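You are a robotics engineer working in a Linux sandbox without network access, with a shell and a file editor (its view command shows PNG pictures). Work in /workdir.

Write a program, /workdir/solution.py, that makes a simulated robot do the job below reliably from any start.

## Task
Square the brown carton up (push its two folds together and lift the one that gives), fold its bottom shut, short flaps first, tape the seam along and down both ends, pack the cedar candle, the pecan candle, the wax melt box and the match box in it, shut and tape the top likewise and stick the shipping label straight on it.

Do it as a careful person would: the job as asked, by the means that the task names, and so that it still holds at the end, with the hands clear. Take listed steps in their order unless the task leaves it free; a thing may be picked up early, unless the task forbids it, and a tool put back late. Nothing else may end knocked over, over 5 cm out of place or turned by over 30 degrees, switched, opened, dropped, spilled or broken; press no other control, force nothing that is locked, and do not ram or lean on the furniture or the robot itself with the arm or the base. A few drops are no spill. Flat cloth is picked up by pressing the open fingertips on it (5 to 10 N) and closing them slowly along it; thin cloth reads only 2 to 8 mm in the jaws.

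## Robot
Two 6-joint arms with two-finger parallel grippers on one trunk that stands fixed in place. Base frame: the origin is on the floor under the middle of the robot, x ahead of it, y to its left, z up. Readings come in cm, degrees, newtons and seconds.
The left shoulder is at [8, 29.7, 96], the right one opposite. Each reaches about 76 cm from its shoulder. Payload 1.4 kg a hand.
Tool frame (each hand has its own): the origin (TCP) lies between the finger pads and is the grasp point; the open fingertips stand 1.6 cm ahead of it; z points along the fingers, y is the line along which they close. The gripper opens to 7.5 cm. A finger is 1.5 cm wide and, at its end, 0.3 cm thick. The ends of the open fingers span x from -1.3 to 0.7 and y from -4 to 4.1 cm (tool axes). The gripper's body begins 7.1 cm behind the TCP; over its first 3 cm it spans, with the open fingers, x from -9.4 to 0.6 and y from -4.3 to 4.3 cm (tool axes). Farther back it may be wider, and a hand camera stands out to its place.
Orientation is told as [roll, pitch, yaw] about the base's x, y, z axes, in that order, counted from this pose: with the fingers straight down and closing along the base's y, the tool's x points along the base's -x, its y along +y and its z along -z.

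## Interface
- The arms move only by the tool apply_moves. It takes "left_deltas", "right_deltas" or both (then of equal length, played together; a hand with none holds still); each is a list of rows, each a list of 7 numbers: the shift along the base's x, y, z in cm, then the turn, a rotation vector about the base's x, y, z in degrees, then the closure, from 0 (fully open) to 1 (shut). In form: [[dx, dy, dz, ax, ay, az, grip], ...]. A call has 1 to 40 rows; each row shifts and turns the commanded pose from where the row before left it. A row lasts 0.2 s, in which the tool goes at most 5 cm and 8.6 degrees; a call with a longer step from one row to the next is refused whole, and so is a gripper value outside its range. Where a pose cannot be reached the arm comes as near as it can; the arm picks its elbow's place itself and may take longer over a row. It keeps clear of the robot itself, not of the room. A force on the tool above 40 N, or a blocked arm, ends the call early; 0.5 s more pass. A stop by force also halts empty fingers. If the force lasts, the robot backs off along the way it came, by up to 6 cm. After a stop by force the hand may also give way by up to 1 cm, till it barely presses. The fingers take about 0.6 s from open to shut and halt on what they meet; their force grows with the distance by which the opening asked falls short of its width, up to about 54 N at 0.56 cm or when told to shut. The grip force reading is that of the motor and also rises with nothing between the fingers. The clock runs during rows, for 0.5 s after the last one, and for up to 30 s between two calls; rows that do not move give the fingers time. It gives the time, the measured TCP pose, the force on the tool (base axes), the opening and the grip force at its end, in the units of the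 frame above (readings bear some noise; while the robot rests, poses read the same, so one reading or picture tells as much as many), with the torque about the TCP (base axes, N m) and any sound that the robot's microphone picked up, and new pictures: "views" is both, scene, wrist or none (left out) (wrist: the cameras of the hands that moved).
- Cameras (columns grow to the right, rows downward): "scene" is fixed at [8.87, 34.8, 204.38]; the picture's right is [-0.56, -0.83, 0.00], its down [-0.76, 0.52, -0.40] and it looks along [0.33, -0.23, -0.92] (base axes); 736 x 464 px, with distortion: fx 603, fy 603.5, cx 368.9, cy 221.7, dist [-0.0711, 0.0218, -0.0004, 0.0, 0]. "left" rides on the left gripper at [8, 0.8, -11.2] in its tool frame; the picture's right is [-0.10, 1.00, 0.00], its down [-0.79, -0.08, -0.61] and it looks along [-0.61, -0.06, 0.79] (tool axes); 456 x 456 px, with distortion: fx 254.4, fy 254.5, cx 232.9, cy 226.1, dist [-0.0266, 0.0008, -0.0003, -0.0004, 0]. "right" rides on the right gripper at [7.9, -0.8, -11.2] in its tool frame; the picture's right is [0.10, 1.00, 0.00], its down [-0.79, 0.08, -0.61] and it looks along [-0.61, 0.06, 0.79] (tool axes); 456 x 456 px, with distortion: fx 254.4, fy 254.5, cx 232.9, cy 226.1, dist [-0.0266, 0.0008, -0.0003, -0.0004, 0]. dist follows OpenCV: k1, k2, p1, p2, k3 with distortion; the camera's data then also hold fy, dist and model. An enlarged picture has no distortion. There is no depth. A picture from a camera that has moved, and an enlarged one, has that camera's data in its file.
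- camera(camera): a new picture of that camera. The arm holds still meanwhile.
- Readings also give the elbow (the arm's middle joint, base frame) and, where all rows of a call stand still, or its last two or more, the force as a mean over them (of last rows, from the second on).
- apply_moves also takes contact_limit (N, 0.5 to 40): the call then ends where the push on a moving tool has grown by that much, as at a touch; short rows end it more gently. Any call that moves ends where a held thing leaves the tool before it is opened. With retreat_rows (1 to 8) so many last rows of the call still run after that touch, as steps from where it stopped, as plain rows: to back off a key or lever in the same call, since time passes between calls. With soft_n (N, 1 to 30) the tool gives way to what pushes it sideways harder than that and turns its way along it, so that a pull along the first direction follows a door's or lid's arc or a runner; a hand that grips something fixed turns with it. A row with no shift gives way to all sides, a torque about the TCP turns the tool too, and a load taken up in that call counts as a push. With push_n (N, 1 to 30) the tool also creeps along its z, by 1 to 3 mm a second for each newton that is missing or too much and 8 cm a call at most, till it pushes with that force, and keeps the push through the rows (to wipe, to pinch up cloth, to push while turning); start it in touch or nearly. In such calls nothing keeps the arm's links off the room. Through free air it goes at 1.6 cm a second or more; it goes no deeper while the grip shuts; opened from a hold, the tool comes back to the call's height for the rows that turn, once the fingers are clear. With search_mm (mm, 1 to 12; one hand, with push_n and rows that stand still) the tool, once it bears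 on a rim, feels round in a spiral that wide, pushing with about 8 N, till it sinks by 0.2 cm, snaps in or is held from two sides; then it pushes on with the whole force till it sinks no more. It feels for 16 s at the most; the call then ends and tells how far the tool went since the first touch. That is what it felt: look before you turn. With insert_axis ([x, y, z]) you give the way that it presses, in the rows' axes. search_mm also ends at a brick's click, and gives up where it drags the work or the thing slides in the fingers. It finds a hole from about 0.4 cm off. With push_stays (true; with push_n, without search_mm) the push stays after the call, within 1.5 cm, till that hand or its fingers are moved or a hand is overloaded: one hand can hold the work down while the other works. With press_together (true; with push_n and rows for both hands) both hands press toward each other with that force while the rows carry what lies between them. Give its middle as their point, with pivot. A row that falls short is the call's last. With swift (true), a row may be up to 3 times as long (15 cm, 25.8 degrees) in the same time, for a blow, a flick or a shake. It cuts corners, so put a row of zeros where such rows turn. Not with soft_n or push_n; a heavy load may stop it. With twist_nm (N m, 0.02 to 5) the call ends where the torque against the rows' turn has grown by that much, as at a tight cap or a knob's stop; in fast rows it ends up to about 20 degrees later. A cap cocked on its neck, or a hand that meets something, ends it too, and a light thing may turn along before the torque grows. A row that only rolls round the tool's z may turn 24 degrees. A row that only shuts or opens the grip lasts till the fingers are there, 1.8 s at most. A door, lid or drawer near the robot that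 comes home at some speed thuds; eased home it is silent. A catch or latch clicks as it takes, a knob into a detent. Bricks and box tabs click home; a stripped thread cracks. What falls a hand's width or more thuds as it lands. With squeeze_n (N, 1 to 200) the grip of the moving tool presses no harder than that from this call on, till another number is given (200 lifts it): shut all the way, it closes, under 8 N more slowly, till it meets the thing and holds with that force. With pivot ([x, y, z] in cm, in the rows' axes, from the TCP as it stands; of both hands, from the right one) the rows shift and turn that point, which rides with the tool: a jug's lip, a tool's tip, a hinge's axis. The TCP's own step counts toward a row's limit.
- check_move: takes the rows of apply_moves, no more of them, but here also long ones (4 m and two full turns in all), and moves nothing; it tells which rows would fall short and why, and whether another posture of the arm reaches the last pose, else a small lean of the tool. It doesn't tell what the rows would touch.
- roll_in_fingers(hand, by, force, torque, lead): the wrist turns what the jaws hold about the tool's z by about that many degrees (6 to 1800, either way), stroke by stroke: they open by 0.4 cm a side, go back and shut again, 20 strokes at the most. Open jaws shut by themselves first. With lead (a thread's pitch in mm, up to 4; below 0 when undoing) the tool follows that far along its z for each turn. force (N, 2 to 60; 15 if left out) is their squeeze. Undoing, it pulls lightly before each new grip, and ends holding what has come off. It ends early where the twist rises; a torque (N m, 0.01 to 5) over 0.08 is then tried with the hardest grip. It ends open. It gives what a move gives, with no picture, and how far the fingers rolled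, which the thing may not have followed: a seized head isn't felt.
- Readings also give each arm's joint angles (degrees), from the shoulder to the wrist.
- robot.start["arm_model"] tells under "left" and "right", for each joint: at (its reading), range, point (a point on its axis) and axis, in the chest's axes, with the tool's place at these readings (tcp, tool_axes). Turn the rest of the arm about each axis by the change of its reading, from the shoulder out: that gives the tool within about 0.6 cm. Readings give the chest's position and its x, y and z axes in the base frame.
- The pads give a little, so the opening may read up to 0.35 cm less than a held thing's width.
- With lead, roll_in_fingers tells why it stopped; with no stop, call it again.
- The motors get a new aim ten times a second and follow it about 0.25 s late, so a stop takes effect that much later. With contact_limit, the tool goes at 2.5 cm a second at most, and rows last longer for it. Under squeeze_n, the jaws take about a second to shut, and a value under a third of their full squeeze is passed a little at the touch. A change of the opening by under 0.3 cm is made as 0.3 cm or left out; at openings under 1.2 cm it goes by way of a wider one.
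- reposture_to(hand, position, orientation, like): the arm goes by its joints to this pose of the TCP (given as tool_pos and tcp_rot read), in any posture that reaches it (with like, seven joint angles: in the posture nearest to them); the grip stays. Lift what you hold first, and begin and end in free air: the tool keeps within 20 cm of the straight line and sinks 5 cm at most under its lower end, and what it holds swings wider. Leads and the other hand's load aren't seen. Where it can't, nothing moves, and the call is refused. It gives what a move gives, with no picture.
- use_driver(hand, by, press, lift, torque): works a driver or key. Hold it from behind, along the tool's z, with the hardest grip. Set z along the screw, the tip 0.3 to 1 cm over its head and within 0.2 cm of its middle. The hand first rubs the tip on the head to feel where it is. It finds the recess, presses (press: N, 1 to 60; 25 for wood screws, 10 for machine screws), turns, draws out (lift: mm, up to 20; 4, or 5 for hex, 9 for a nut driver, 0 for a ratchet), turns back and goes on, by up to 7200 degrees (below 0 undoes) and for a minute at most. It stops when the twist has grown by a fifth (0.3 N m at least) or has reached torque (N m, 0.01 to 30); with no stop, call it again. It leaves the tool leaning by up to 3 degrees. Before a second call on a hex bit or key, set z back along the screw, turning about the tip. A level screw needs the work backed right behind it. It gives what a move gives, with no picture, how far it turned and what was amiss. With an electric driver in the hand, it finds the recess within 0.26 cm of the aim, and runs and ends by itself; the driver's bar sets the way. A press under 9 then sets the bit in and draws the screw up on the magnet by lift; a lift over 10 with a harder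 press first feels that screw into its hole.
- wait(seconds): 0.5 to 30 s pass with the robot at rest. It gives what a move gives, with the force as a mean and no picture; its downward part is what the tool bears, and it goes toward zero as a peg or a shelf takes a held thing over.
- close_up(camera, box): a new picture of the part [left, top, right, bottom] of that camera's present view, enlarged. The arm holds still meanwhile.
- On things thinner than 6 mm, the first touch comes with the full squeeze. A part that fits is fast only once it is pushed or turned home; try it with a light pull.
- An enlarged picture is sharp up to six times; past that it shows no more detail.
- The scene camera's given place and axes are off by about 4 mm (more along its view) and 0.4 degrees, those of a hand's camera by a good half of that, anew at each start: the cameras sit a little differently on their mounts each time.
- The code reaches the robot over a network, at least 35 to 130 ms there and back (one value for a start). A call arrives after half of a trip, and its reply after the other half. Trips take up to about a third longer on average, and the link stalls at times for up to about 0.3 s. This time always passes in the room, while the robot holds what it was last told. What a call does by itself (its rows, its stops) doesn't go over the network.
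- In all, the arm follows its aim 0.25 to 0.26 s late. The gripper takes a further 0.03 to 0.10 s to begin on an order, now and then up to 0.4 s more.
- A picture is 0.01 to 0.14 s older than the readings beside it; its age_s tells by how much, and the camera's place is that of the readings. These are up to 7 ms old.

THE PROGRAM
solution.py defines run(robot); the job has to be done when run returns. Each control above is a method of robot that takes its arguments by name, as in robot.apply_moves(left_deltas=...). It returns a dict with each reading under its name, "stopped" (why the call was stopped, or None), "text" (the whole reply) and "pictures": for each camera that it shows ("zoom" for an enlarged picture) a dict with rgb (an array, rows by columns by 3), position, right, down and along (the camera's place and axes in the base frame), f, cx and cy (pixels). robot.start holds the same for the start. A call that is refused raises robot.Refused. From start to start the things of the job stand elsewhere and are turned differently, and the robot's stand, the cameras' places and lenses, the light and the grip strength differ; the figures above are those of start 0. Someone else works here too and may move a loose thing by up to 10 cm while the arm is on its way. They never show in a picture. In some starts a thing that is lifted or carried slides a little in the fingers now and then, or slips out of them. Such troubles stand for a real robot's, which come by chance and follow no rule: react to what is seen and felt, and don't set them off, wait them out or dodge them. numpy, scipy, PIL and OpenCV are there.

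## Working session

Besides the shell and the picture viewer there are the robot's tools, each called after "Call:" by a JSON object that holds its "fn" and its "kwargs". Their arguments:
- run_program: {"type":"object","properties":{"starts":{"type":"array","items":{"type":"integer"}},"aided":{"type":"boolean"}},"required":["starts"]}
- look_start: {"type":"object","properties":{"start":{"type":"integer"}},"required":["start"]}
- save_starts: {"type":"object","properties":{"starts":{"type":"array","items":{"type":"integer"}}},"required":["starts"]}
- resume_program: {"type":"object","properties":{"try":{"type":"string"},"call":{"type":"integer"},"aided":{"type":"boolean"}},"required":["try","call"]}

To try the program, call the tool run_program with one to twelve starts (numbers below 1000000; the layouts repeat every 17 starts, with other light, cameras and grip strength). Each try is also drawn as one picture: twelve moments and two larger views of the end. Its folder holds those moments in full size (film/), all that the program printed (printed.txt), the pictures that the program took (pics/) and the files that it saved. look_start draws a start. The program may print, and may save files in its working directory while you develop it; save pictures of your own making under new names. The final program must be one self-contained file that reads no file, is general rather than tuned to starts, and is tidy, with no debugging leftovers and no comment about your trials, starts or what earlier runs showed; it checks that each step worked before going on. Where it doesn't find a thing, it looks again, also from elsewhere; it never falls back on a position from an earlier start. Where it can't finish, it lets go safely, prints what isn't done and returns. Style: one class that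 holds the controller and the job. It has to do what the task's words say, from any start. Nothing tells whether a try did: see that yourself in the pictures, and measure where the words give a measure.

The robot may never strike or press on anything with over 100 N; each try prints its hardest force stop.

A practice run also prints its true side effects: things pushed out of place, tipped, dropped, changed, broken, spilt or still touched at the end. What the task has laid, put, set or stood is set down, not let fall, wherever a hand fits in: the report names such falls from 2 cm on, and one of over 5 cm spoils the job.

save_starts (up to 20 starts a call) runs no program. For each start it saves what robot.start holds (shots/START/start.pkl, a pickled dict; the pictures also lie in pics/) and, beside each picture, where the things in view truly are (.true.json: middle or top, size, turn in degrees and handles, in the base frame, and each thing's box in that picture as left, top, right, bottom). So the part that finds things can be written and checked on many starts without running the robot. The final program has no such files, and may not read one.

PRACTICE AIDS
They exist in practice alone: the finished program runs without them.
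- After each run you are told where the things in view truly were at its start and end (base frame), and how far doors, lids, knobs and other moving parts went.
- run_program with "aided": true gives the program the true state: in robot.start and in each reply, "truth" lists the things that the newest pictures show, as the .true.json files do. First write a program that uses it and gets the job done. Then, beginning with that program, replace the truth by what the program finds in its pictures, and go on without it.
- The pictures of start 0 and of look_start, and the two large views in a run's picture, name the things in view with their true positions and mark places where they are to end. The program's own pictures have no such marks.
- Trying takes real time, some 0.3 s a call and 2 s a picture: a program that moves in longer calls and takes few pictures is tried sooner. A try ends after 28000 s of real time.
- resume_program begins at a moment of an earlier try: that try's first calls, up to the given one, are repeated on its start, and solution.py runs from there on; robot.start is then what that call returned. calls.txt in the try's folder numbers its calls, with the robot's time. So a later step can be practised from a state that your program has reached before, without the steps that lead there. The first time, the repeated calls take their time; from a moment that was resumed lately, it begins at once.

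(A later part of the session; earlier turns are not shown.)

```bash
cd /workdir && cat src/p0_vis.py src/p1_ctl.py
```

```text
def first_hits(origin, directions, boxes):
    """For each ray: how far it runs before it meets a box (infinite where it meets none), and that face's normal."""
    frames, halves = map(np.array, zip(*boxes))
    start = np.einsum('bji,bj->bi', frames[:, :3, :3], origin - frames[:, :3, 3])
    d = np.einsum('bji,nj->nbi', frames[:, :3, :3], directions) + 1e-12
    near, far = (-np.sign(d) * halves - start) / d, (np.sign(d) * halves - start) / d
    length = np.where((near.max(-1) < far.min(-1)) & (far.min(-1) > 0), near.max(-1), np.inf)
    ray, box = np.arange(len(d)), length.argmin(1)
    return length[ray, box], frames[box, :3, near[ray, box].argmax(-1)]


def hidden(eye, points, balls):
    """Whether one of the balls lies between the eye and each point."""
    d, to_ball = points - eye, balls[:, :3] - eye
    along = unit(d) @ to_ball.T
    across = (to_ball ** 2).sum(1) - along ** 2
    return ((across < balls[:, 3] ** 2) & (along > 3) & (along < np.linalg.norm(d, axis=-1)[..., None])).any(-1)


def shown(picture, points):
    """Whether the points lie in the picture and the robot does not hide them."""
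    return in_view(picture, points) & ~hidden(picture['position'], points, picture['balls'])


def edge_samples(boxes, spacing):
    """Points along the boxes' edges: the box's number, the point in units of its half sizes, and the edge's axis."""
    rows = []
    for number, (_, half) in enumerate(boxes):
        for axis in range(3):
            count = int(2 * half[axis] / spacing)
            rows += [(number, *np.roll((t, a, b), axis), axis) for a in (-1, 1) for b in (-1, 1)
                     for t in (2 * np.arange(count) + 1) / max(count, 1) - 1]
    rows = np.array(rows)
    return rows[:, 0].astype(int), rows[:, 1:4], rows[:, 4].astype(int)


def on_boxes(boxes, numbers, local):
    frames, halves = map(np.array, zip(*boxes))
    return np.einsum('nij,nj->ni', frames[numbers, :3, :3], local * halves[numbers]) + frames[numbers, :3, 3]


def visible_edges(picture, boxes, spacing):
    """The edge samples that the picture shows, their normals in it, and whether they lie on the outline (normal outward)."""
    numbers, local, axis = edge_samples(boxes, spacing)
    points, eye = on_boxes(boxes, numbers, local), picture['position']
    pixels = project(picture, points)
    tangents = project(picture, on_boxes(boxes, numbers, local + .01 * np.eye(3)[axis])) - pixels
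    normals = unit(tangents[:, ::-1] * (1, -1) + 1e-9)
    distance = np.linalg.norm(points - eye, axis=1)
    step = (.12 * picture['f'] / distance)[:, None] * normals
    ways = [unit(rays(picture, pixels + side * step)) for side in (-1, 1)]
    (before, one), (after, other) = (first_hits(eye, way, boxes) for way in ways)
    outline = np.isinf(before) != np.isinf(after)
    gap = np.abs(((ways[0] * before.clip(0, 1e3)[:, None] - ways[1] * after.clip(0, 1e3)[:, None]) * one).sum(1))
    inner = np.isfinite(before + after) & ((np.abs((one * other).sum(1)) < .93) | (gap > .3))
    keep = (outline | inner) & (first_hits(eye, unit(points - eye), boxes)[0] > distance - .1) & shown(picture, points)
    normals[np.isinf(before)] *= -1
    return numbers[keep], local[keep], normals[keep], outline[keep]


def edge_evidence(picture, likeness, pixels, normals, outline, offsets):
    """From 0 to 1: how much the picture looks like each edge sample at each of its offsets along the normal."""
    pitch = np.abs(offsets[:, 1] - offsets[:, 0]).mean()
    layers = np.dstack([tint(picture, max(.7, .6 * pitch)), likeness])
    along = normals[:, None, ::-1] * (1, -1)
    lines = [(pixels[:, None] + offsets[..., None] * normals[:, None] + s * pitch * along).astype(np.float32)
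             for s in (-4, -2, 0, 2, 4)]
    values = np.mean([cv2.remap(layers, line[..., 0], line[..., 1], cv2.INTER_LINEAR, borderMode=cv2.BORDER_REPLICATE)
                      for line in lines], 0)
    side = lambda width, way: np.mean([np.roll(values, -way * k, 1) for k in range(1, width + 1)], 0)
    contrast = np.linalg.norm((side(1, 1) - side(1, -1))[..., :3] * (3, 2, 1), axis=-1)
    contrast = contrast / (contrast + .15)
    inside, outside = side(4, -1)[..., 3], side(4, 1)[..., 3]
    evidence = np.where(outline[:, None], (.3 + .7 * contrast) * np.clip(inside - outside, 0, 1.2) + .3 * contrast * inside.clip(0),
                        .7 * contrast * np.maximum(inside, outside).clip(0))
    evidence[:, :4] = evidence[:, -4:] = 0
    return evidence


def fit_boxes(views, build, guess, spread, reaches, random, spacing=1.):
    """The parameters for which the boxes that build makes of them lie on the edges in the pictures, and how well (0 to 1).

    Views: pictures with the likeness of their pixels to the thing. Reaches: cm searched in each round.
    """
    guess, spread = np.array(guess, float), np.array(spread, float)
    best, bins = guess, 24
    for reach in reaches:
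        boxes, moved = build(best), [build(best + step) for step in np.diag(.02 * spread)]
        slopes, evidence = [], []
        for picture, likeness in views:
            numbers, local, normals, outline = visible_edges(picture, boxes, spacing)
            if len(numbers) < 8:
                continue
            points = on_boxes(boxes, numbers, local)
            pixels = project(picture, points)
            pitch = np.maximum(.5, reach / bins * picture['f'] / ((points - picture['position']) @ picture['along']))
            slopes.append([((project(picture, on_boxes(b, numbers, local)) - pixels) * normals).sum(1) / pitch / .02 for b in moved])
            evidence.append(edge_evidence(picture, likeness, pixels, normals, outline, pitch[:, None] * np.arange(-bins - 4, bins + 5)))
        if not slopes:
            return guess, 0.
        slopes, evidence = np.hstack(slopes), np.vstack(evidence)
        step, quality = climb(slopes, evidence, (best - guess) / spread, random)
        best = best + step * spread
    return best, quality


def climb(slopes, evidence, strayed, random):
    """The step of the parameters, in units of their spread, that gathers the most evidence, sought from coarse to fine."""
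    count, width = evidence.shape
    places, rows = np.arange(width), np.arange(count)
    shape = np.linalg.inv(np.eye(len(slopes)) + slopes @ slopes.T / count / (width / 6) ** 2)
    steps = random.multivariate_normal(0 * strayed, shape, 1500) * random.uniform(.2, 1.5, (1500, 1))
    steps[0] = 0
    for blur in (4, 3, 2, 1.5, 1, 1, .7, .7):
        field = (evidence[:, None] * np.exp(-.5 * ((places[:, None] - places) / blur) ** 2)).max(-1)
        at = np.clip(steps @ slopes + width // 2, 0, width - 1.001)
        low = at.astype(int)
        gathered = (field[rows, low] * (low + 1 - at) + field[rows, low + 1] * (at - low)).sum(1)
        order = np.argsort(((steps + strayed) ** 2).sum(1) * .25 - gathered)[:60]
        kept, quality = steps[order], gathered[order[0]] / count
        jitter = random.normal(size=(600, len(slopes))) * (random.random((600, len(slopes))) < .3) @ np.linalg.cholesky(shape).T
        pairs = kept[random.integers(60, size=(3, 600))]
        steps = np.vstack([kept, pairs[0] + .6 * (pairs[1] - pairs[2]) + .12 * blur * jitter])
    return kept[0], quality


def colour_masks(picture, colour):
    """Masks of the pixels that have this colour, from a lenient one to a strict one."""
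    red, blue, light = np.moveaxis(tint(picture, .8), -1, 0)
    strength = np.hypot(red, blue)
    if colour == 'white':
        return [(strength < .17) & (light > level) for level in (4.85, 5.1, 5.3)]
    hue, spread = HUES[colour]
    near = np.abs(wrap(np.degrees(np.arctan2(blue, red)) - hue)) < spread
    return [near & (strength > level) for level in (.13, .25, .42, .62)]


def colour_likeness(picture, colour):
    """From 1 where a pixel has this colour to -1 where it has another; 0 on the robot's black parts."""
    red, blue, light = np.moveaxis(tint(picture, .8), -1, 0)
    hue, spread = HUES[colour]
    strength, off = np.hypot(red, blue), np.abs(wrap(np.degrees(np.arctan2(blue, red)) - hue))
    likeness = np.minimum(2.5 * (1 - off / spread), 8 * (strength - .3)).clip(-1, 1)
    return np.where((strength < .22) & (light < 4.4), 0, likeness).astype(np.float32)


def blobs(picture, colour):
    """The rays to the convex outlines of this colour's patches that lie wholly in the picture."""
    for mask in colour_masks(picture, colour):
        for contour in cv2.findContours(mask.astype(np.uint8), cv2.RETR_EXTERNAL, cv2.CHAIN_APPROX_SIMPLE)[0]:
            hull = cv2.convexHull(contour)[:, 0]
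            if cv2.contourArea(hull) > 60 and hull.min() > 0 and (hull.max(0) < np.array(mask.shape[::-1]) - 1).all():
                yield rays(picture, hull)


def fit_outline(picture, outline, build, spread):
    """The parameters for which the convex shape that build makes of them has this outline, and the misfit in cm."""
    middle = unit(unit(outline).mean(0))
    frame = axes(middle, picture['right'])
    ways = frame[:, :2] @ np.array([cos(np.arange(0, 360, 15)), sin(np.arange(0, 360, 15))])
    extent = lambda d: (d / (d @ middle)[:, None] @ ways).max(0)
    distance = (build(np.zeros(len(spread))).mean(0) - picture['position']) @ middle
    misfit = lambda p: (extent(build(p[1:] * spread) - picture['position']) - extent(outline)) * distance + .06 * p[0]
    p = least_squares(lambda p: np.r_[misfit(p) / .12, p], np.zeros(len(spread) + 1), diff_step=1e-3, max_nfev=15).x
    return p[1:] * spread, np.sqrt(np.mean(misfit(p) ** 2))


def sightings(picture, colour, shape):
    """The places, turned about the vertical, at which a patch of this colour fits the shape, each with its misfit in cm."""
    size = cv2.contourArea(cv2.convexHull(shape[:, :2].astype(np.float32)))
    for outline in blobs(picture, colour):
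        if outline[:, 2].max() > -.3:
            continue
        flat = (picture['position'] + outline * (shape[:, 2].mean() - picture['position'][2]) / outline[:, 2:])[:, :2]
        centre, (long, short), yaw = cv2.minAreaRect(flat.astype(np.float32))
        if .6 * size < long * short < 3.5 * size:
            place = lambda p: pose((centre[0] + p[0], centre[1] + p[1], 0)) @ spun(yaw + 90 * (short > long) + p[2])
            p, misfit = fit_outline(picture, outline, lambda p: apply(place(p), shape), vec(3, 3, 30))
            yield misfit, place(p)


def disc(radius, x, y, z):
    return np.array([(x + radius * cos(a), y + radius * sin(a), z) for a in range(0, 360, 10)])


def block(length, width, low, high):
    return box_corners(pose((0, 0, (low + high) / 2)), vec(length, width, high - low) / 2)


def flat_carton(picture):
    """The frame of the flat carton's front wall where the picture looks most like it, and how much it does (up to 1)."""
    xs, ys = np.arange(10, 85, .5), np.arange(-60, 60, .5)
    points = grid(np.eye(4), xs, ys, TABLE + .7)
    red, blue, _ = np.moveaxis(seen_at(picture, tint(picture), points), -1, 0)
    visible = shown(picture, points)
    brown = visible & (red > .1) & (blue < -.2)
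    if brown.sum() < 2000:
        return None, 0.
    light = np.quantile(red[brown], .08) + .07
    likeness = np.where(brown & (red < light), 1, -1).astype(np.float32) * visible
    found = []
    for yaw in range(-45, 46, 5):
        local = np.abs(grid(spun(-yaw), *[np.arange(-26, 26.1, .5)] * 2))
        beyond = np.maximum(local[..., 0] - REACH, local[..., 1] - (LENGTH + WIDTH) / 2)
        inside, ring = beyond < 0, (beyond > 0) & (beyond < 3)
        score = cv2.filter2D(likeness, -1, .7 * inside / inside.sum() - .3 * ring / ring.sum(), borderType=cv2.BORDER_CONSTANT)
        found.append((score.max(), yaw, *points.reshape(-1, 3)[score.argmax()][:2]))
    score, yaw, x, y = max(found)
    return pose((x, y, TABLE)) @ spun(yaw) @ pose((0, WIDTH / 2, 0)), score


def likeliest_shift(views, points, doubt):
    """The shift along x and y and the turn, within the doubt in cm, that put the most of these points on the thing."""
    shifts = np.array(list(itertools.product(*[np.linspace(-doubt, doubt, 1 + 2 * int(doubt / 1.5 + .5))] * 2, (0,))))
    points, found = points[::2], []
    for yaw in np.linspace(-3, 3, 7) * min(8, 1.5 * doubt):
        moved = apply(turned(np.eye(4), points.mean(0), Z, yaw), points) + shifts[:, None]
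        scores = sum(seen_at(picture, likeness, moved).mean(1) for picture, likeness in views) - .002 * np.linalg.norm(shifts, axis=1)
        found.append((scores.max() - .0005 * abs(yaw), *shifts[scores.argmax(), :2], yaw))
    return max(found)[1:]


def solve_errors(sights, middle):
    """From sights of the carton: the errors of its place (3), the scene camera (6) and each arm, and each sight's misfit."""
    usual = np.r_[2, 2, 3, SCENE_ERRORS, ARM_ERRORS, ARM_ERRORS]
    columns = {'scene': np.r_[:9], 'left': np.r_[:3, 9:26], 'right': np.r_[:3, 26:43]}

    def misfit(sight, p):
        camera, read, picture, points, pixels, normals = sight
        error = camera_error(camera, read, p[3:]) if camera in SIDE else nudge(p[3:], picture['position'])
        moved = apply(inverse(error) @ nudge(vec(p[0], p[1], 0, 0, 0, p[2]), middle), points)
        return ((project(picture, moved) - pixels) * normals).sum(1)

    p, misfits = 0 * usual, np.ones(len(sights))
    for _ in range(4):
        A, b = np.diag(usual ** -2), -p / usual ** 2
        for sight, before in zip(sights, misfits):
            k = columns[sight[0]]
            r = misfit(sight, p[k])
            J = np.array([misfit(sight, p[k] + .01 * step) - r for step in np.eye(len(k))]).T / .01
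            play = JOINT_PLAY * J[:, 3:9] * (sight[0] in SIDE)
            weighted = min(1, 2.5 / before) ** 3 * np.linalg.solve(np.eye(len(r)) * len(r) / 8 + play @ play.T, J)
            A[np.ix_(k, k)] += J.T @ weighted
            b[k] -= weighted.T @ r
        p = p + np.linalg.solve(A, b)
        misfits = [np.sqrt(np.mean(misfit(sight, p[columns[sight[0]]]) ** 2)) for sight in sights]
    return p, misfits


ITEMS = {'cedar candle': ('green', disc(2.35, 0, 0, TRAY + 3.8), vec(5.4, 5.4, 3.8)),
         'pecan candle': ('orange', disc(2.35, 0, 0, TRAY + 3.8), vec(5.4, 5.4, 3.8)),
         'wax melt box': ('purple', block(7, 4.8, TRAY, TRAY + 2.8), vec(7, 4.8, 2.8)),
         'match box': ('red', block(6.6, 4, TRAY, TRAY + 2.2), vec(6.6, 4, 2.2))}
# Where the goods go in the carton: x, y, their turn, the hand's tilt away from its camera, and its tilt off the wall.
BERTHS = {'cedar candle': (-2.6, -4.4, 187, 19, 18), 'pecan candle': (2.6, -3.3, -10, 18, -16),
          'wax melt box': (-2.9, 3.4, 177, 14, -12), 'match box': (4.5, 3.5, 4, 19, 10)}
GUN_RED = [(pose(HANDLE), vec(6.5, 1.05, 1.05))] + [(pose(HUB) @ spun(a), HUB_RADIUS * vec(.988, .197, .002)) for a in np.arange(8) * 22.5]
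CARRY_GRIP, WORK_GRIP = gun_grip(12, -3.5, -1), gun_grip(10, -1.5, 1)


def item_grip(yaw, tilt, side=0.):
    """The tool's pose in the frame of the thing that it holds."""
    return spun(yaw) @ spun(side, 0) @ tip_pose(vec(.15, 0, -.3), rot(X, 180) @ rot(Y, tilt))


def item_balls(name):
    half = ITEMS[name][2] / 2
    rim = disc(half[0] - .7, 0, 0, 0)[::3] if 'candle' in name else block(*(2 * half[:2] - 1.2), 0, 0)[::2]
    return np.array([(x, y, z, .7) for x, y, _ in rim for z in (.7 - half[2], half[2] - .7)])


def berth(K, name, tipped=True):
    """The thing's pose on the carton's floor: lying flat, or still tipped up on one edge."""
    (x, y, yaw, _, side), half = BERTHS[name], ITEMS[name][2] / 2
    edge = half * (0, -np.sign(side), -1)
    return K @ pose((x, y, half[2] + CARD / 2 - SHORT_HINGE)) @ spun(yaw) @ pose(edge) @ spun(side * tipped, 0) @ pose(-edge)


def quarters(K):
    """By how many quarter turns the carton is tumbled: 0 with its top up, 1 on its front wall, 2 with its bottom up."""
    return round(heading((K[2, 2], K[2, 1])) / 90) % 4


class Packer:
    """The controller of the two arms, and the job."""

    def __init__(self, robot):
        self.robot = robot
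        self.reply = robot.start
        self.errors = {hand: 0 * ARM_ERRORS for hand in SIDE}
        self.scene, self.scene_fix = robot.start['pictures']['scene'], np.eye(4)
        self.aim = {hand: self.read(hand) for hand in SIDE}
        self.sent = dict(self.aim)
        self.lenses = {hand: moved_picture(robot.start['pictures'][hand], inverse(self.read(hand))) for hand in SIDE}
        self.weight = {hand: (0., np.zeros(3)) for hand in SIDE}
        self.closure = {hand: 1. if self.reply[hand + '_finger_force'] > 3 else 1 - self.gap(hand) / 7.5
                        for hand in SIDE}
        self.load = {hand: np.zeros((0, 4)) for hand in SIDE}
        self.world = {'robot': (pose((4.5, 0, 87.8)), vec(12.5, 42.5, 2.5)),
                      'mast': (pose((-4, 0, 150)), vec(7, 7, 62)),
                      'table': (pose((70, 0, TABLE - 20)), vec(50, 120, 20))}
        self.carton, self.folds, self.angle = None, {}, FLAT
        self.items, self.gun, self.label = {}, None, None
        self.random = np.random.default_rng(0)

    # ---- readings

    def call(self, name, **arguments):
        reply = getattr(self.robot, name)(**arguments)
        if 'left_tool_pos' in reply:
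            self.reply = reply
        return reply

    def read(self, hand):
        turn = Rotation.from_euler('xyz', self.reply[hand + '_tcp_rot'], degrees=True).as_matrix()
        return pose(self.reply[hand + '_tool_pos'], turn @ DOWN)

    def measured(self, hand):
        return true_pose(hand, self.read(hand), self.errors[hand])

    def joints(self, hand, M, give=0.):
        errors = self.errors[hand]
        return solve_joints(hand, M)[0], solve_joints(hand, inverse(base_error(hand, errors)) @ M, errors[:6], give)[1]

    def lag(self, hand, point=FINGERTIP):
        """How far this point of the tool has come to rest short of its aim."""
        return apply(self.aim[hand], point) - apply(self.measured(hand), point)

    def tip(self, hand):
        return apply(self.measured(hand), FINGERTIP)

    def gap(self, hand):
        return self.reply[hand + '_finger_gap']

    def force(self, hand):
        return np.array(self.reply[hand + '_wrist_force'], float)

    def place_carton(self, K, folds=None, angle=None):
        """Notes the carton's pose, and such of its flaps' angles and its walls' angle as have changed."""
        self.carton, self.folds, self.angle = K, {**self.folds, **(folds or {})}, angle or self.angle
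        self.world.update(carton_plates(K, self.folds, self.angle))

    def place_item(self, name, M):
        self.items[name], self.world['item ' + name] = M, (M, ITEMS[name][2] / 2)

    # ---- moving

    def bearing(self, hand, M):
        """The command that brings the hand to M, given the arm's errors and the weight of what it holds."""
        weight, centre = self.weight[hand]
        return read_pose(hand, loaded(hand, M, weight * Z, apply(M, centre)) if weight else M, self.errors[hand])

    def follow(self, paths, gaps=None, step=2.5, turn=6., hold=1, **options):
        """Takes the hands through their waypoints in step with each other. False if the robot stopped short."""
        for hand, gap in (gaps or {}).items():
            self.closure[hand] = float(np.clip(1 - gap / 7.5, 0, 1))
        paths = {hand: [self.aim[hand], *paths.get(hand, [self.aim[hand]])] for hand in {**paths, **(gaps or {})}}
        rows = in_step(paths, step, turn)
        self.aim.update({hand: poses[-1] for hand, poses in rows.items()})
        rows = {hand: [self.sent[hand]] + [self.bearing(hand, M) for M in poses[1:]] for hand, poses in rows.items()}
        rows = in_step(rows, min(1.5 * step, 4.9), min(1.5 * turn, 8.5))
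        rows = {hand: poses + poses[-1:] * hold for hand, poses in rows.items()}
        for first in range(0, max(map(len, rows.values())) - 1, 40):
            part = {hand: poses[first:first + 41] for hand, poses in rows.items()}
            deltas = {hand + '_deltas': [np.r_[B[:3, 3] - A[:3, 3], rotvec(B[:3, :3] @ A[:3, :3].T),
                                               self.closure[hand]].tolist() for A, B in zip(poses, poses[1:])]
                      for hand, poses in part.items()}
            reply = self.call('apply_moves', **deltas, **options)
            if reply['stopped'] or any('out of reach' in key for key in reply):
                for hand in part:
                    self.aim[hand], self.sent[hand] = self.measured(hand), self.read(hand)
                return False
            self.sent.update({hand: poses[-1] for hand, poses in part.items()})
        return True

    def move(self, hand, *poses, gap=None, **options):
        return self.follow({hand: poses or [self.aim[hand]]}, None if gap is None else {hand: gap}, **options)

    def balls(self, hand, q, gap=None):
        gap = self.gap(hand) if gap is None else gap
        return arm_balls(hand, q, np.vstack([hand_balls(hand, gap), self.load[hand]]))

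    def clearances(self, hand, q, gap=None, skip=()):
        """For each of these joint angles: how near the arm comes to each known thing, and to the other arm."""
        balls = self.balls(hand, q, gap)
        near = [box_gap(balls, box) for name, box in self.world.items() if not name.startswith(tuple(skip))]
        if 'arm' not in skip:
            other = OTHER[hand]
            near.append(arm_gap(balls, self.balls(other, solve_joints(other, self.aim[other])[0])))
        return np.stack(near, -1)

    def clear_of(self, points, skip=('table', 'carton')):
        """How near these points, or balls, come to the other things."""
        balls = np.c_[points, 0 * points[:, 0]][:, :4]
        return min(box_gap(balls, box) for name, box in self.world.items() if not name.startswith(skip))

    def room(self, hand, poses, gap=None, skip=('arm',)):
        """The least room along a path in cm, where four degrees from a joint's limit count as one."""
        q, margin = self.joints(hand, densified(poses))
        leap = np.abs(np.diff(q, axis=0)).max(initial=0)
        return min(margin.min() / 4, margin.min() - 3, (60 - leap) / 4, self.clearances(hand, q, gap, skip).min())

    def rooms(self, hand, paths, gap, skip=(), touched=None, give=0):
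        """For many paths of equal length: the least room along each, and the arm's balls at each of their poses.

        Touched lists a box for each pose, which only the fingers may meet. Give: degrees that the wrist needs to press.
        """
        q, margin = self.joints(hand, np.asarray(paths), give)
        balls = self.balls(hand, q, gap)
        room = np.minimum(margin.min(1), 70 - np.abs(np.diff(q, axis=1)).max((1, 2), initial=0)) / 4
        room = np.minimum(room, self.joints(hand, np.asarray(paths))[1].min(1) - 3)
        live = room > -2
        for name, box in self.world.items():
            if not name.startswith(tuple(skip)):
                room[live] = np.minimum(room[live], box_gap(balls[live], box).min(1, initial=9))
        for k, box in enumerate(touched or ()):
            room[live] = np.minimum(room[live], .8 + box_gap(balls[live, k, TIP_BALLS:], box))
        return room, balls

    def way_out(self, hand, M, gap, skip=()):
        """The pose in free air to which a short straight way leads from M, away from all that is near."""
        ways = np.array([*(unit(vec(*v)) for v in itertools.product((-1, 0, 1), (-1, 0, 1), (0, 1)) if any(v)), -M[:3, 2]])
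        lengths = np.array([0, .7, 1.5, 2.5, 4, 6, 8.5])
        poses = np.array([[shifted(M, way * length) for length in lengths] for way in ways])
        q, margin = self.joints(hand, poses)
        near = np.minimum(self.clearances(hand, q, gap, skip), FREE_AIR)
        loss = (np.minimum(near[:, :1], 1.5) - near).clip(0).max(-1) + (min(3, margin[0, 0]) - margin).clip(0)
        score = near.min(-1) - 3 * np.maximum.accumulate(loss, axis=1) - .06 * lengths
        return poses[np.unravel_index(score.argmax(), score.shape)]

    def plan(self, hand, first, last, gap, skip):
        """Tool poses that lead from the first to the last clear of everything, by way of random waypoints if need be."""
        start, end = solve_joints(hand, np.array([first, last]))[0]
        ends = self.clearances(hand, np.array([start, end]), gap, skip)
        weight = vec(3, 3, 2, 1.3, 1.3, .8)
        for wanted, spread, count in ((3, 0, 0), (3, 15, 1), (3, 30, 1), (2.5, 25, 2), (1.5, 35, 2), (1, 40, 3)):
            middles = np.linspace(start, end, count + 2)[1:-1]
            vias = middles + self.random.normal(size=(120 if count else 1, count, 6)) * spread * 1.5 / weight
            routes = [np.vstack([start, np.clip(via, JOINT_LOW + 8, JOINT_HIGH - 8), end]) for via in vias]
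            for route in sorted(routes, key=lambda r: np.linalg.norm(np.diff(r, axis=0) * weight, axis=1).sum()):
                q = np.vstack([np.linspace(a, b, 2 + int(np.linalg.norm((b - a) * weight) / 6))[1:]
                               for a, b in zip(route, route[1:])])
                gone = np.linalg.norm((q[:, None] - (start, end)) * weight, axis=-1)
                least = np.minimum(wanted, (ends - .3 + .02 * gone[..., None]).min(1))
                if all((self.clearances(hand, q[part], gap, skip) >= least[part]).all()
                       for part in (slice(2, None, 5), slice(None))):
                    return list(arm_frames(hand, q)[0])
        raise RuntimeError(f'no free way for the {hand} hand')

    def travel(self, hand, goal, gap=None, skip=()):
        """Takes the hand out into free air, through it, and in to the goal."""
        if self.joints(hand, goal)[1] < 0:
            raise RuntimeError(f'the {hand} hand cannot reach its next place')
        widest = max(self.gap(hand), gap or 0)
        for _ in range(3):
            first, last = self.way_out(hand, self.aim[hand], self.gap(hand), skip), self.way_out(hand, goal, widest, skip)
            way, kept = self.plan(hand, first, last, widest, skip), [first]
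            for here, after in zip(way, way[1:]):
                if steps_between(kept[-1], after, 4, 8) > 1:
                    kept.append(here)
            if ((np.allclose(first, self.aim[hand]) or self.move(hand, first, step=1.5, hold=0))
                    and self.move(hand, *kept[1:], last, gap=gap, step=4, turn=8)
                    and (np.allclose(last, goal) or self.move(hand, goal, step=1.5))):
                return
        raise RuntimeError(f'the {hand} hand is held up on its way')

    def park(self, hand, target=None):
        """Takes the hand out of the other one's way, to where the arm hides little of the target from the scene camera."""
        target = vec(45, 0, TABLE + 5) if target is None else target
        places = [(swing, out, z) for swing in (20, 40, 60, 80, 100) for out, z in ((22, 101), (30, 104))]
        poses = np.array([pose(arm_base(hand) * (1, 1, 0) + rot(Z, SIDE[hand] * swing) @ (out, 0, z), leaning(SIDE[hand] * swing, 20))
                          for swing, out, z in places])
        points = grid(pose(target), np.linspace(-15, 15, 7), np.linspace(-20, 20, 9))
        hides = [hidden(self.scene['position'], points, balls + (0, 0, 0, 1)).mean()
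                 for balls in self.balls(hand, solve_joints(hand, poses)[0])]
        goal = poses[np.argmin(np.array(hides) + np.linspace(0, .06, len(poses)))]
        if np.linalg.norm(self.aim[hand][:3, 3] - goal[:3, 3]) > 2:
            self.travel(hand, goal)
```

```bash
cd /workdir && cat src/p2_see.py src/p3_open.py
```

```text
    # ---- looking

    def placed(self, camera, picture):
        """The picture with its camera where it truly is, and with the balls that cover the robot."""
        fix = self.scene_fix if camera == 'scene' else camera_error(camera, self.read(camera), self.errors[camera])
        balls = np.vstack([self.balls(hand, solve_joints(hand, self.measured(hand))[0]) for hand in SIDE])
        return {**moved_picture(picture, fix), 'balls': balls}

    def picture(self, camera, points=None):
        """A new picture; with points, enlarged to the part round them."""
        if points is None:
            return self.placed(camera, self.call('camera', camera=camera)['pictures'][camera])
        whole = self.placed(camera, self.scene if camera == 'scene' else self.lens(camera))
        pixels, size = project(whole, points), np.array(whole['rgb'].shape[1::-1]) - 1
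        low, high = pixels.min(0).clip(0, size - 80), pixels.max(0).clip(80, size)
        box = [int(value) for value in (*low, *np.maximum(high, low + 80))]
        return self.placed(camera, self.call('close_up', camera=camera, box=box)['pictures']['zoom'])

    def lens(self, hand):
        """A picture's data for this hand's camera at the pose that it reads now."""
        return moved_picture(self.lenses[hand], self.read(hand))

    def lookouts(self, hand, target, distance, steep=.65):
        """Poses with room from which the hand's camera has the target in the free part of its picture."""
        turns = self.random.uniform((-50, -65, -110), (50, 5, 110), (400, 3))
        R = Rotation.from_euler('XY', turns[:, :2], degrees=True).as_matrix() @ DOWN @ [spun(a)[:3, :3] for a in turns[:, 2]]
        poses = np.array([pose(target - r @ (CAMERA + distance * SIGHT), r) for r in R if r[2] @ SIGHT < -steep])
        q, margin = self.joints(hand, poses)
        free = (margin > 10) & (self.clearances(hand, q).min(-1) > FREE_AIR)
        return poses[free], q[free]

    def look_over(self, hand, target, distance=30):
        """Takes the hand to where it looks steeply down on the target."""
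        for farther in (0, 6, 12):
            poses, q = self.lookouts(hand, target, distance + farther)
            if len(poses):
                way = np.abs(q - solve_joints(hand, self.aim[hand])[0]).max(1)
                return self.travel(hand, poses[np.argmin(poses[:, 2, :3] @ SIGHT + way / 600)])
        raise RuntimeError(f'the {hand} hand has no room to look')

    def look_at_carton(self, flaps=(), doubt=1.5, hands=(), bent=1.):
        """Fits the carton's place, its walls' angle and these flaps' angles to new pictures. Gives how well they fit.

        Doubt: by how many cm it may have moved. Bent: by how many degrees its walls may have.
        """
        K, folds = self.carton, self.folds
        points = plate_points(carton_plates(K, folds, self.angle))
        pictures = [self.picture('scene', box_corners(pose(points.mean(0)), np.ptp(points, axis=0) / 2 + 2 + doubt))]
        if shown(pictures[0], points).mean() < .7:
            hands = [hand for hand in SIDE if shown(self.placed(hand, self.lens(hand)), points).mean() > .25]
        pictures += [self.picture(hand) for hand in hands]

        def state(p):
            changed = {**folds, **dict(zip(flaps, p[4:]))}
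            upright = 0 if abs(K[2, 2]) > .7 else WIDTH / 2 * (sin(p[3]) - sin(self.angle))
            return pose((p[0], p[1], upright), np.eye(3)) @ turned(K, K[:3, 3], Z, p[2]), changed, p[3]

        guess = vec(0, 0, 0, self.angle, *(folds.get(flap, 0) for flap in flaps))
        spread = vec(1.5, 1.5, 5, bent, *[12] * len(flaps))
        views = [(picture, card_likeness(picture, points[None])) for picture in pictures]
        guesses = [guess, np.r_[likeliest_shift(views, points, doubt), guess[3:]]]
        fit = lambda start: fit_boxes(views, lambda p: list(carton_plates(*state(p)).values()), start, spread, (4, 2, .8), self.random)
        p, quality = max(map(fit, guesses), key=lambda found: found[1])
        if flaps:
            unfolded = fit(np.r_[p[:4], guess[4:] - 44])
            self.log_('flap', [p[4], unfolded[0][4]], [10 * quality, 10 * unfolded[1]])
            p, quality = unfolded if unfolded[1] > quality + .02 else (p, quality)
        self.place_carton(*state(p))
        self.seen_(quality, len(views))
        return quality

    def carton_moved(self, **options):
        """Looks at the carton again, farther round if need be. True if it is not where it was."""
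        before = self.carton
        if self.look_at_carton(**options) < GOOD_FIT:
            self.carton = before
            self.look_at_carton(**{**options, 'doubt': 12})
        return np.linalg.norm(apply(self.carton, np.diag((10, 7, 7))) - apply(before, np.diag((10, 7, 7))), axis=1).max() > 1.2

    def till_still(self, **options):
        """Yields anew for as long as the carton is afterwards found to have been moved."""
        for _ in range(4):
            yield
            if not self.carton_moved(**options):
                return
        raise RuntimeError('the carton does not stay in its place')

    def find_carton(self):
        """Finds the flat carton in the scene camera's picture, or else in those of the hands."""
        for camera in ('scene', *SIDE):
            if camera in SIDE:
                self.look_over(camera, vec(42, 0, TABLE), 48)
            flat, score = flat_carton(self.picture(camera))
            if score > .45:
                self.place_carton(lying(flat, FLAT))
                if self.look_at_carton(hands=[camera] * (camera in SIDE), bent=.2) > .4:
                    return
            if camera in SIDE:
                self.park(camera)
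        raise RuntimeError('the flat carton is not to be seen')

    def sight_of_carton(self, camera):
        """What a new picture shows of the carton: the hand's reading, the picture as read, and points on edges in it."""
        plates = carton_plates(self.carton, None, FLAT)
        points, boxes = plate_points(plates), list(plates.values())
        picture = self.picture(camera, box_corners(pose(points.mean(0)), np.ptp(points, axis=0) / 2 + 3) if camera == 'scene' else None)
        pivot = picture['position'] if camera == 'scene' else self.measured(camera)[:3, 3]
        build = lambda p: [(inverse(nudge(p, pivot)) @ M, half) for M, half in boxes]
        spread = (.5, .5, .5, .5, .5, .5) if camera == 'scene' else (1, 1, 1, 3.5, 3.5, 3.5)
        p, quality = fit_boxes([(picture, card_likeness(picture, points[None]))], build, np.zeros(6), spread, (6, 2.5, 1, .5), self.random, .7)
        numbers, local, normals, _ = visible_edges(picture, build(p), .7)
        if quality < .45 or len(numbers) < 60:
            return None
        return (camera, camera in SIDE and self.read(camera), picture, on_boxes(boxes, numbers, local),
                project(picture, on_boxes(build(p), numbers, local)), normals)

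    def calibrate(self):
        """Looks at the flat carton from several postures, and works out the arms' errors and the cameras'."""
        K = self.carton
        sights = [self.sight_of_carton('scene')]
        for hand in SIDE:
            poses, q = map(np.concatenate, zip(*(self.lookouts(hand, apply(K, (along * SIDE[hand], 0, 0)), distance)
                                                 for along, distance in ((7, 30), (0, 36), (7, 38)))))
            if len(poses) < 6:
                raise RuntimeError(f'the {hand} hand has no room to look at the carton')
            q = q / (15, 15, 20, 25, 35, 70)
            chosen = [np.linalg.norm(q - np.median(q, axis=0), axis=1).argmin()]
            while len(chosen) < 6:
                chosen.append(np.linalg.norm(q[:, None] - q[chosen], axis=-1).min(1).argmax())
            for k in sorted(chosen, key=lambda k: q[k, 5]):
                self.travel(hand, poses[k], gap=0)
                sights.append(self.sight_of_carton(hand))
            self.park(hand, K[:3, 3])
        sights = [sight for sight in sights if sight]
        p, misfits = solve_errors(sights, K[:3, 3])
        self.log_('calibration', p * 10, misfits)
        if min(sum(sight[0] == hand and misfit < 3.5 for sight, misfit in zip(sights, misfits)) for hand in SIDE) < 3:
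            return False
        self.scene_fix = nudge(p[3:9], self.scene['position'])
        for hand, errors in zip(SIDE, p[9:].reshape(2, -1)):
            self.errors[hand], self.aim[hand] = errors, true_pose(hand, self.aim[hand], errors)
        self.place_carton(nudge(vec(p[0], p[1], 0, 0, 0, p[2]), K[:3, 3]) @ K)
        self.overviews = [moved_picture(picture, camera_error(camera, read, self.errors[camera]))
                          for camera, read, picture, *_ in sights if camera in SIDE]
        return True

    def find_bench(self):
        """Finds the table's near edge and the board that leans at its back."""
        xs, ys = np.arange(10, 90, .5), self.carton[1, 3] + np.arange(-35, 35, .5)
        points = grid(np.eye(4), xs, ys, TABLE)
        pictures = [self.picture('scene'), *self.overviews]
        visible = np.array([shown(picture, points) for picture in pictures])
        red, blue, light = np.moveaxis([seen_at(picture, tint(picture), points) for picture in pictures], -1, 0)
        share = lambda found: (found & visible).sum(0) / np.maximum(visible.sum(0), 1)
        brown, white = share(red - blue > .28), share((red - blue < .28) & (light > 4.8))
        ahead = xs > self.carton[0, 3]
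        rise = lambda profile: np.convolve(profile, np.repeat([1, -1], 5), 'same')
        self.edge = xs[np.where(ahead | (xs < 13), -9, rise((brown > .75).mean(1))).argmax()]
        foot = np.where(ahead & (xs < 86), rise((white > .5).mean(1)), -9).argmax()
        across = ys[cv2.blur(white[foot + 1:foot + 4].mean(0)[None], (5, 1))[0] > .5]
        if len(across) < 20:
            across = ys
        self.world['table'] = (pose((self.edge + 50, 0, TABLE - 20)), vec(50, 120, 20))
        self.world['board'] = (pose((xs[foot], (across[0] + across[-1]) / 2, TABLE), rot(Y, 35)) @ pose((0, 0, 16)),
                               vec(.3, np.ptp(across) / 2, 16))
        self.bench = vec((self.edge + xs[foot]) / 2, self.carton[1, 3], TABLE)

    def spot(self, picture, colour, shape, near, radius):
        """The place near a point at which the picture shows this shape in this colour, or None."""
        found = [(misfit + .01 * far, M) for misfit, M in sightings(picture, colour, shape)
                 if misfit < .16 and (far := np.linalg.norm(M[:2, 3] - near[:2])) < radius]
        return min(found, key=lambda sight: sight[0])[1] if found else None

    def see_items(self, picture, names=tuple(ITEMS)):
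        """Notes where the picture shows these things. Gives the names of those that it shows."""
        seen = []
        for name in names:
            colour, shape, size = ITEMS[name]
            near = self.items[name][:3, 3] if name in self.items else vec(self.bench[0], self.carton[1, 3] + 30, TRAY)
            M = self.spot(picture, colour, shape, near, 14 if name in self.items else 30)
            if M is not None:
                was = heading(self.items.get(name, M)[:, 0])
                yaw = was + ('candle' not in name) * wrap(heading(M[:, 0]) - was, 180)
                self.place_item(name, pose((*M[:2, 3], TRAY + size[2] / 2), rot(Z, yaw)))
                seen.append(name)
        return seen

    def fit_gun(self, pictures, place, spread):
        """Of the poses that place makes of some parameters, the one that fits the gun's red parts, and how well it does."""
        views = [(picture, colour_likeness(picture, 'red')) for picture in pictures]
        p, quality = fit_boxes(views, lambda p: [(place(p) @ M, half) for M, half in GUN_RED], np.zeros(len(spread)), spread,
                               (4, 1.5, .5), self.random, .5)
        return place(p), quality

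    def see_gun(self, picture):
        """Notes where the picture shows the gun lying. False if it does not show it."""
        height = TABLE + GUN_HEIGHT
        hubs, handles = ([M[:3, 3] for misfit, M in sightings(picture, 'red', shape) if misfit < .25]
                         for shape in (disc(HUB_RADIUS, 0, 0, height + HUB[2]), block(13, 2.2, height - 1.1, height + 1.1)))
        span = (HUB - HANDLE) * (1, 1, 0)
        guesses = [pose((hub + handle) / 2 + height * Z) @ spun(heading(hub - handle) - heading(span)) @ pose(-(HUB + HANDLE) / 2 * (1, 1, 0))
                   for hub in hubs for handle in handles if abs(np.linalg.norm(hub - handle) - np.linalg.norm(span)) < 1.2]
        for guess in guesses[:3] + [self.gun] * (self.gun is not None):
            H, quality = self.fit_gun([picture], lambda p: guess @ pose((p[0], p[1], 0)) @ spun(p[2]), (1.5, 1.5, 8))
            self.log_('gun', H, quality * 10)
            if quality > .65:
                self.place_gun(H)
                return True
        return False

    def see_label(self, picture):
        """Notes where the picture shows the label on its feeder. False if it does not show it."""
        near = vec(self.bench[0], self.carton[1, 3] - 28, 0) if self.label is None else self.label[:3, 3]
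        M = self.spot(picture, 'white', block(LABEL_LENGTH, LABEL_WIDTH, LABEL_HEIGHT, LABEL_HEIGHT), near, 25)
        if M is not None:
            self.label = pose(M[:3, 3] + LABEL_HEIGHT * Z) @ spun(wrap(heading(M[:, 0]), 180))
            self.world['feeder'] = (self.label @ pose((1.4, 0, -3.75)), vec(7.2, 6, 3.75))
        return M is not None

    def see_cloth(self, picture):
        """Notes the heap of cloth beside the gun as something to keep clear of."""
        points = grid(np.eye(4), np.arange(15, 75.), np.arange(20, 100.), TABLE + 2)
        heap = points[(seen_at(picture, colour_masks(picture, 'teal')[2].astype(np.uint8), points) > 0) & shown(picture, points)]
        if len(heap) > 30:
            low, high = np.quantile(heap, (.01, .99), axis=0) + vec((0, 0, -2), (0, 8, 5))
            self.world['cloth'] = (pose((low + high) / 2), (high - low) / 2)

    def seek(self, hand, see, places, what, distance=32):
        """Looks from above each of the places in turn till the thing is seen."""
        for place in places:
            self.look_over(hand, place, distance)
            if see(self.picture(hand)):
                return
        raise RuntimeError(f'the {what} is not to be seen')

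    def survey(self):
        """Finds the carton, calibrates the arms on it, and finds the other things."""
        self.world['unknown'] = (pose((70, 0, TABLE)), vec(50, 120, 8))
        for hand in SIDE:
            self.park(hand)
        for _ in range(3):
            self.find_carton()
            self.world['board'] = (pose((self.carton[0, 3] + REACH + 3, 0, TABLE), rot(Y, 35)) @ pose((0, 0, 16)), vec(.3, 40, 16))
            if self.calibrate():
                break
        else:
            raise RuntimeError('the hand cameras do not agree on the carton')
        self.find_bench()
        whole = self.picture('scene')
        for see in (self.see_items, self.see_gun, self.see_label):
            see(whole)
        beside = lambda *steps: [self.bench + (x, y, 3) for y in steps for x in (0, -6)]
        known = lambda M: [] if M is None else [M[:3, 3]]
        self.seek('right', self.see_label, known(self.label) + beside(-28, -36), 'label', 28)
        self.park('right', self.bench)
        self.seek('left', lambda picture: self.see_cloth(picture) or self.see_gun(picture), known(self.gun) + beside(50, 58, 42), 'tape gun', 42)
        self.gun_home = self.gun
        middle = [np.mean([M[:3, 3] for M in self.items.values()], 0)] * 2 if self.items else []
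        self.seek('left', lambda picture: self.see_items(picture) and len(self.items) == len(ITEMS), middle + beside(30, 38), 'goods')
        middle = np.mean([M[:2, 3] for M in self.items.values()], 0)
        self.world['tray'] = (pose((*middle, TABLE + .6), self.items['wax melt box'][:3, :3]), vec(9.5, 8.5, .6))
        del self.world['unknown']

    # ---- squaring the carton up

    def best(self, options, score, what):
        """The option with the highest score, which is its room in cm."""
        room, choice = max(((score(option), k) for k, option in enumerate(options)))
        self.log_(what, options[choice], room)
        if room < -1.5:
            raise RuntimeError(f'no room to {what}')
        return options[choice]

    def fold_pose(self, hand, flat, angle, along, outward, standoff=0., lean=None):
        """The pose of a shut hand at its fold of the carton, whose short walls stand at this angle."""
        if hand == 'left':
            point = (along, LENGTH / 2 + .7 + standoff, np.interp(angle, [80, 95], [0, .5]))
            usual = -np.clip(angle - 66, 27, 50)
        else:
            out, down = np.interp(angle, [0, 90, 125], [0, .6, 1.2]), np.interp(angle, [0, 20, 90], [0, .4, .8])
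            point = (along, -LENGTH / 2 - WIDTH * cos(angle) - standoff - out, WIDTH * sin(angle) - down)
            usual = np.interp(angle, [15, 80], [0, -12])
        return tip_pose(apply(flat, point), leaning(heading(flat[:, 0]), outward, usual if lean is None else lean))

    def opening_place(self, flat):
        """Where the carton has room to be bent over, near where it lies."""
        def room(frame):
            clear = min(self.clear_of(plate_points(carton_plates(lying(frame, a), angle=a))) for a in (70, OVERBEND))
            hands = [self.room(hand, [self.fold_pose(hand, frame, angle, 0, 26 - 4 * SIDE[hand]) for angle in (90, 125)], 0,
                               ('arm', 'table', 'carton')) for hand in SIDE]
            return min(2.5, clear, *hands) - .03 * np.linalg.norm(frame[:2, 3] - (middle, 0))
        middle = np.clip(44, self.edge + 11, self.bench[0] + 3)
        frames = [pose((middle + x, self.bench[1] + y, TABLE), rot(Z, yaw)) for x in (-3, 0, 3)
                  for y in (-5, -2, 1, 4) for yaw in (0, heading(flat[:, 0]) / 2)]
        return self.best(frames, room, 'open the carton')

    def fold_stances(self, flat):
        """Where along the folds the hands meet them, how far the carton is first pushed left, and how the hands lean."""
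        def stances(option):
            along, shift = option

            def room(hand, outward):
                entry = self.fold_pose(hand, flat, 0, along, outward, ENTRY_GAP, ENTRY_LEAN[hand])
                path = [shifted(entry, 6 * Z), entry, self.fold_pose(hand, flat, 0, along, outward, SIDE[hand] * shift)]
                return min(2.5, self.room(hand, path, 0, ('arm', 'table', 'carton'))) - .01 * abs(outward - 12)
            return {hand: max((room(hand, outward), outward) for outward in (0, 10, 20, 30)) for hand in SIDE}

        along, shift = self.best(list(itertools.product((-2.5, 0, 2.5), (.5, 1.5, 2.5))), lambda option: min(
            stances(option).values())[0] - .1 * abs(option[0]) - .2 * option[1], 'reach the folds')
        return along, shift, {hand: stance[1] for hand, stance in stances((along, shift)).items()}

    def meet_folds(self):
        """Feels for the table beside each fold with the shut fingers, and pushes the carton against the left ones."""
        entry = lambda hand: self.fold_pose(hand, flat, 0, along, outward[hand], ENTRY_GAP, ENTRY_LEAN[hand])
        for _ in self.till_still(hands=SIDE, bent=.2):
            flat = lying_frame(self.carton, self.angle)
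            along, shift, outward = self.fold_stances(flat)
            for hand in SIDE:
                self.travel(hand, shifted(entry(hand), 7 * Z), gap=0)
        flat = lying_frame(self.carton, self.angle)
        across = flat[:3, 1]
        self.follow({hand: [shifted(entry(hand), 3 * Z)] for hand in SIDE}, step=1.5)
        places = {hand: shifted(entry(hand), self.lag(hand) * (1, 1, 0)) for hand in SIDE}
        self.follow({hand: [shifted(M, 3 * Z), shifted(M, -1.2 * Z)] for hand, M in places.items()}, step=1.2, hold=2)
        floor = {hand: self.tip(hand)[2] - TABLE for hand in SIDE}
        stand = lambda hand: shifted(self.fold_pose(hand, flat, 0, along, outward[hand]), floor[hand] * Z)
        flat = shifted(flat, across * shift)
        if shift > .5:
            self.move('left', shifted(self.aim['left'], 2 * Z), shifted(stand('left'), .8 * Z), step=1)
        for push in (4, 9):
            self.follow({'left': [loaded('left', stand('left'), -(push - 4) * across - 8 * Z)],
                         'right': [loaded('right', stand('right'), push * across - 3 * Z)]}, step=.7, hold=2)
        self.note_('met', list(floor.values()), self.span())
        return flat, along, floor, outward

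    def span(self):
        return np.linalg.norm(self.tip('left') - self.tip('right'))

    def raise_walls(self):
        """Pushes the folds together, lifts the right one, and takes the walls past upright."""
        flat, along, floor, outward = self.meet_folds()
        goal = self.opening_place(flat)

        def pushing(angle, push, slid=0., lift=0., drag=0.):
            frame = blend(flat, goal, slid)
            leans = {'left': np.interp(slid, [0, 1], [outward['left'], 22]),
                     'right': np.interp(angle, [15, 75], [outward['right'], 30])}
            left, right = (shifted(self.fold_pose(hand, frame, angle, along, leans[hand]), floor[hand] * Z) for hand in SIDE)
            force = push * unit(apply(left, FINGERTIP) - apply(right, FINGERTIP))
            extra = drag * unit(goal[:3, 3] - flat[:3, 3]) - np.interp(angle, [75, 90], [6, 0]) * Z
            return loaded('left', left, extra - force * (1, 1, 0)), loaded('right', shifted(right, lift * Z), force)

        def run(*states, **options):
            self.follow(dict(zip(SIDE, zip(*states))), **options)

        if self.gripped(LENGTH + WIDTH + .5, 1.3):
            run(pushing(0, 8), pushing(0, 8, lift=2.2), pushing(0, 30, lift=2.2), step=.8, turn=2, hold=3)
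            run(pushing(14, 19), pushing(30, 14), step=.7, turn=2)
            self.note_('30', self.span())
        if not self.gripped(34.3, 1.2) or self.tip('right')[2] < TABLE + 4:
            run(pushing(10, 3), step=1)
            self.follow({hand: [shifted(M, SIDE[hand] * 1.5 * flat[:3, 1] + rise * Z) for rise in (1, 8)]
                         for hand in SIDE for M in [self.measured(hand)]})
            return
        run(*(pushing(angle, push) for angle, push in ((45, 10), (60, 7.5), (75, 6), (85, 5), (95, 4.5))), step=1, turn=3)
        run(pushing(95, 4.5, .05, drag=2), pushing(95, 4.5, 1, drag=2), step=1, turn=3)
        run(pushing(110, 4.5, 1), pushing(124, 4.5, 1), step=1, turn=3, hold=3)
        self.note_('124')
        run(pushing(110, 2, 1), pushing(95, 1, 1), pushing(80, 0, 1), step=1.5, turn=3)
        across = goal[:3, 1]
        self.follow({'left': [shifted(self.aim['left'], 3 * across), shifted(self.aim['left'], 7 * across + 9 * Z)],
                     'right': [shifted(self.aim['right'], -6 * across), shifted(self.aim['right'], 6 * Z - 7 * across)]})
        self.place_carton(lying(goal, 80), angle=80)

    def gripped(self, span, slack):
        """Whether the two hands' fingertips are so far apart."""
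        return abs(self.span() - span) < slack

    def bend_over(self, farthest):
        """Presses on top of the lying carton and takes it over to the farthest angle."""
        angle, flat = self.angle, lying_frame(self.carton, self.angle)
        way, across = np.sign(farthest - angle), flat[:3, 1]

        def on_top(at, press, push=0., lift=0.):
            point = apply(flat, (0, 4 - LENGTH / 2 - WIDTH * cos(at), WIDTH * sin(at) + 2 * CARD + lift))
            return loaded('right', tip_pose(point, leaning(heading(flat[:, 0]), 22, 0)), way * push * across - press * Z)

        self.travel('right', on_top(angle, 0, lift=4), gap=2)
        self.move('right', on_top(angle, 4, 1), step=1)
        self.move('right', *(on_top(at, np.interp(past, [-15, 0, 30, 60], [6, 9, 8, 6]), np.interp(past, [-15, 10, 40], [2.5, 3, 0]))
                             for at in np.linspace(angle, farthest, 8)[1:] for past in [way * (at - 90)]), step=1, hold=3)
        self.note_('bent')
        self.move('right', *(on_top(90 + part * (farthest - 90), 3 * part) for part in (.75, .5, .25, .1)),
                  on_top(90, 0, lift=4), step=1)
        self.place_carton(lying(flat, 88), angle=88)

    def square_up(self):
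        """Opens the flat carton, and bends it so far over that it springs back square."""
        for _ in range(4):
            self.raise_walls()
            self.look_at_carton(doubt=4, bent=10)
            if self.angle > 50:
                break
        else:
            raise RuntimeError('the carton does not open')
        farthest = 124
        for _ in range(4):
            if abs(self.angle - 90) < 2.5:
                return
            farthest = min(farthest + 1.5 * (90 - self.angle), 155) if self.angle < 90 else 72 - 1.5 * (self.angle - 90)
            self.bend_over(farthest)
            self.look_at_carton(doubt=3, bent=6)
        if abs(self.angle - 90) > 6:
            raise RuntimeError('the carton does not stay square')
```

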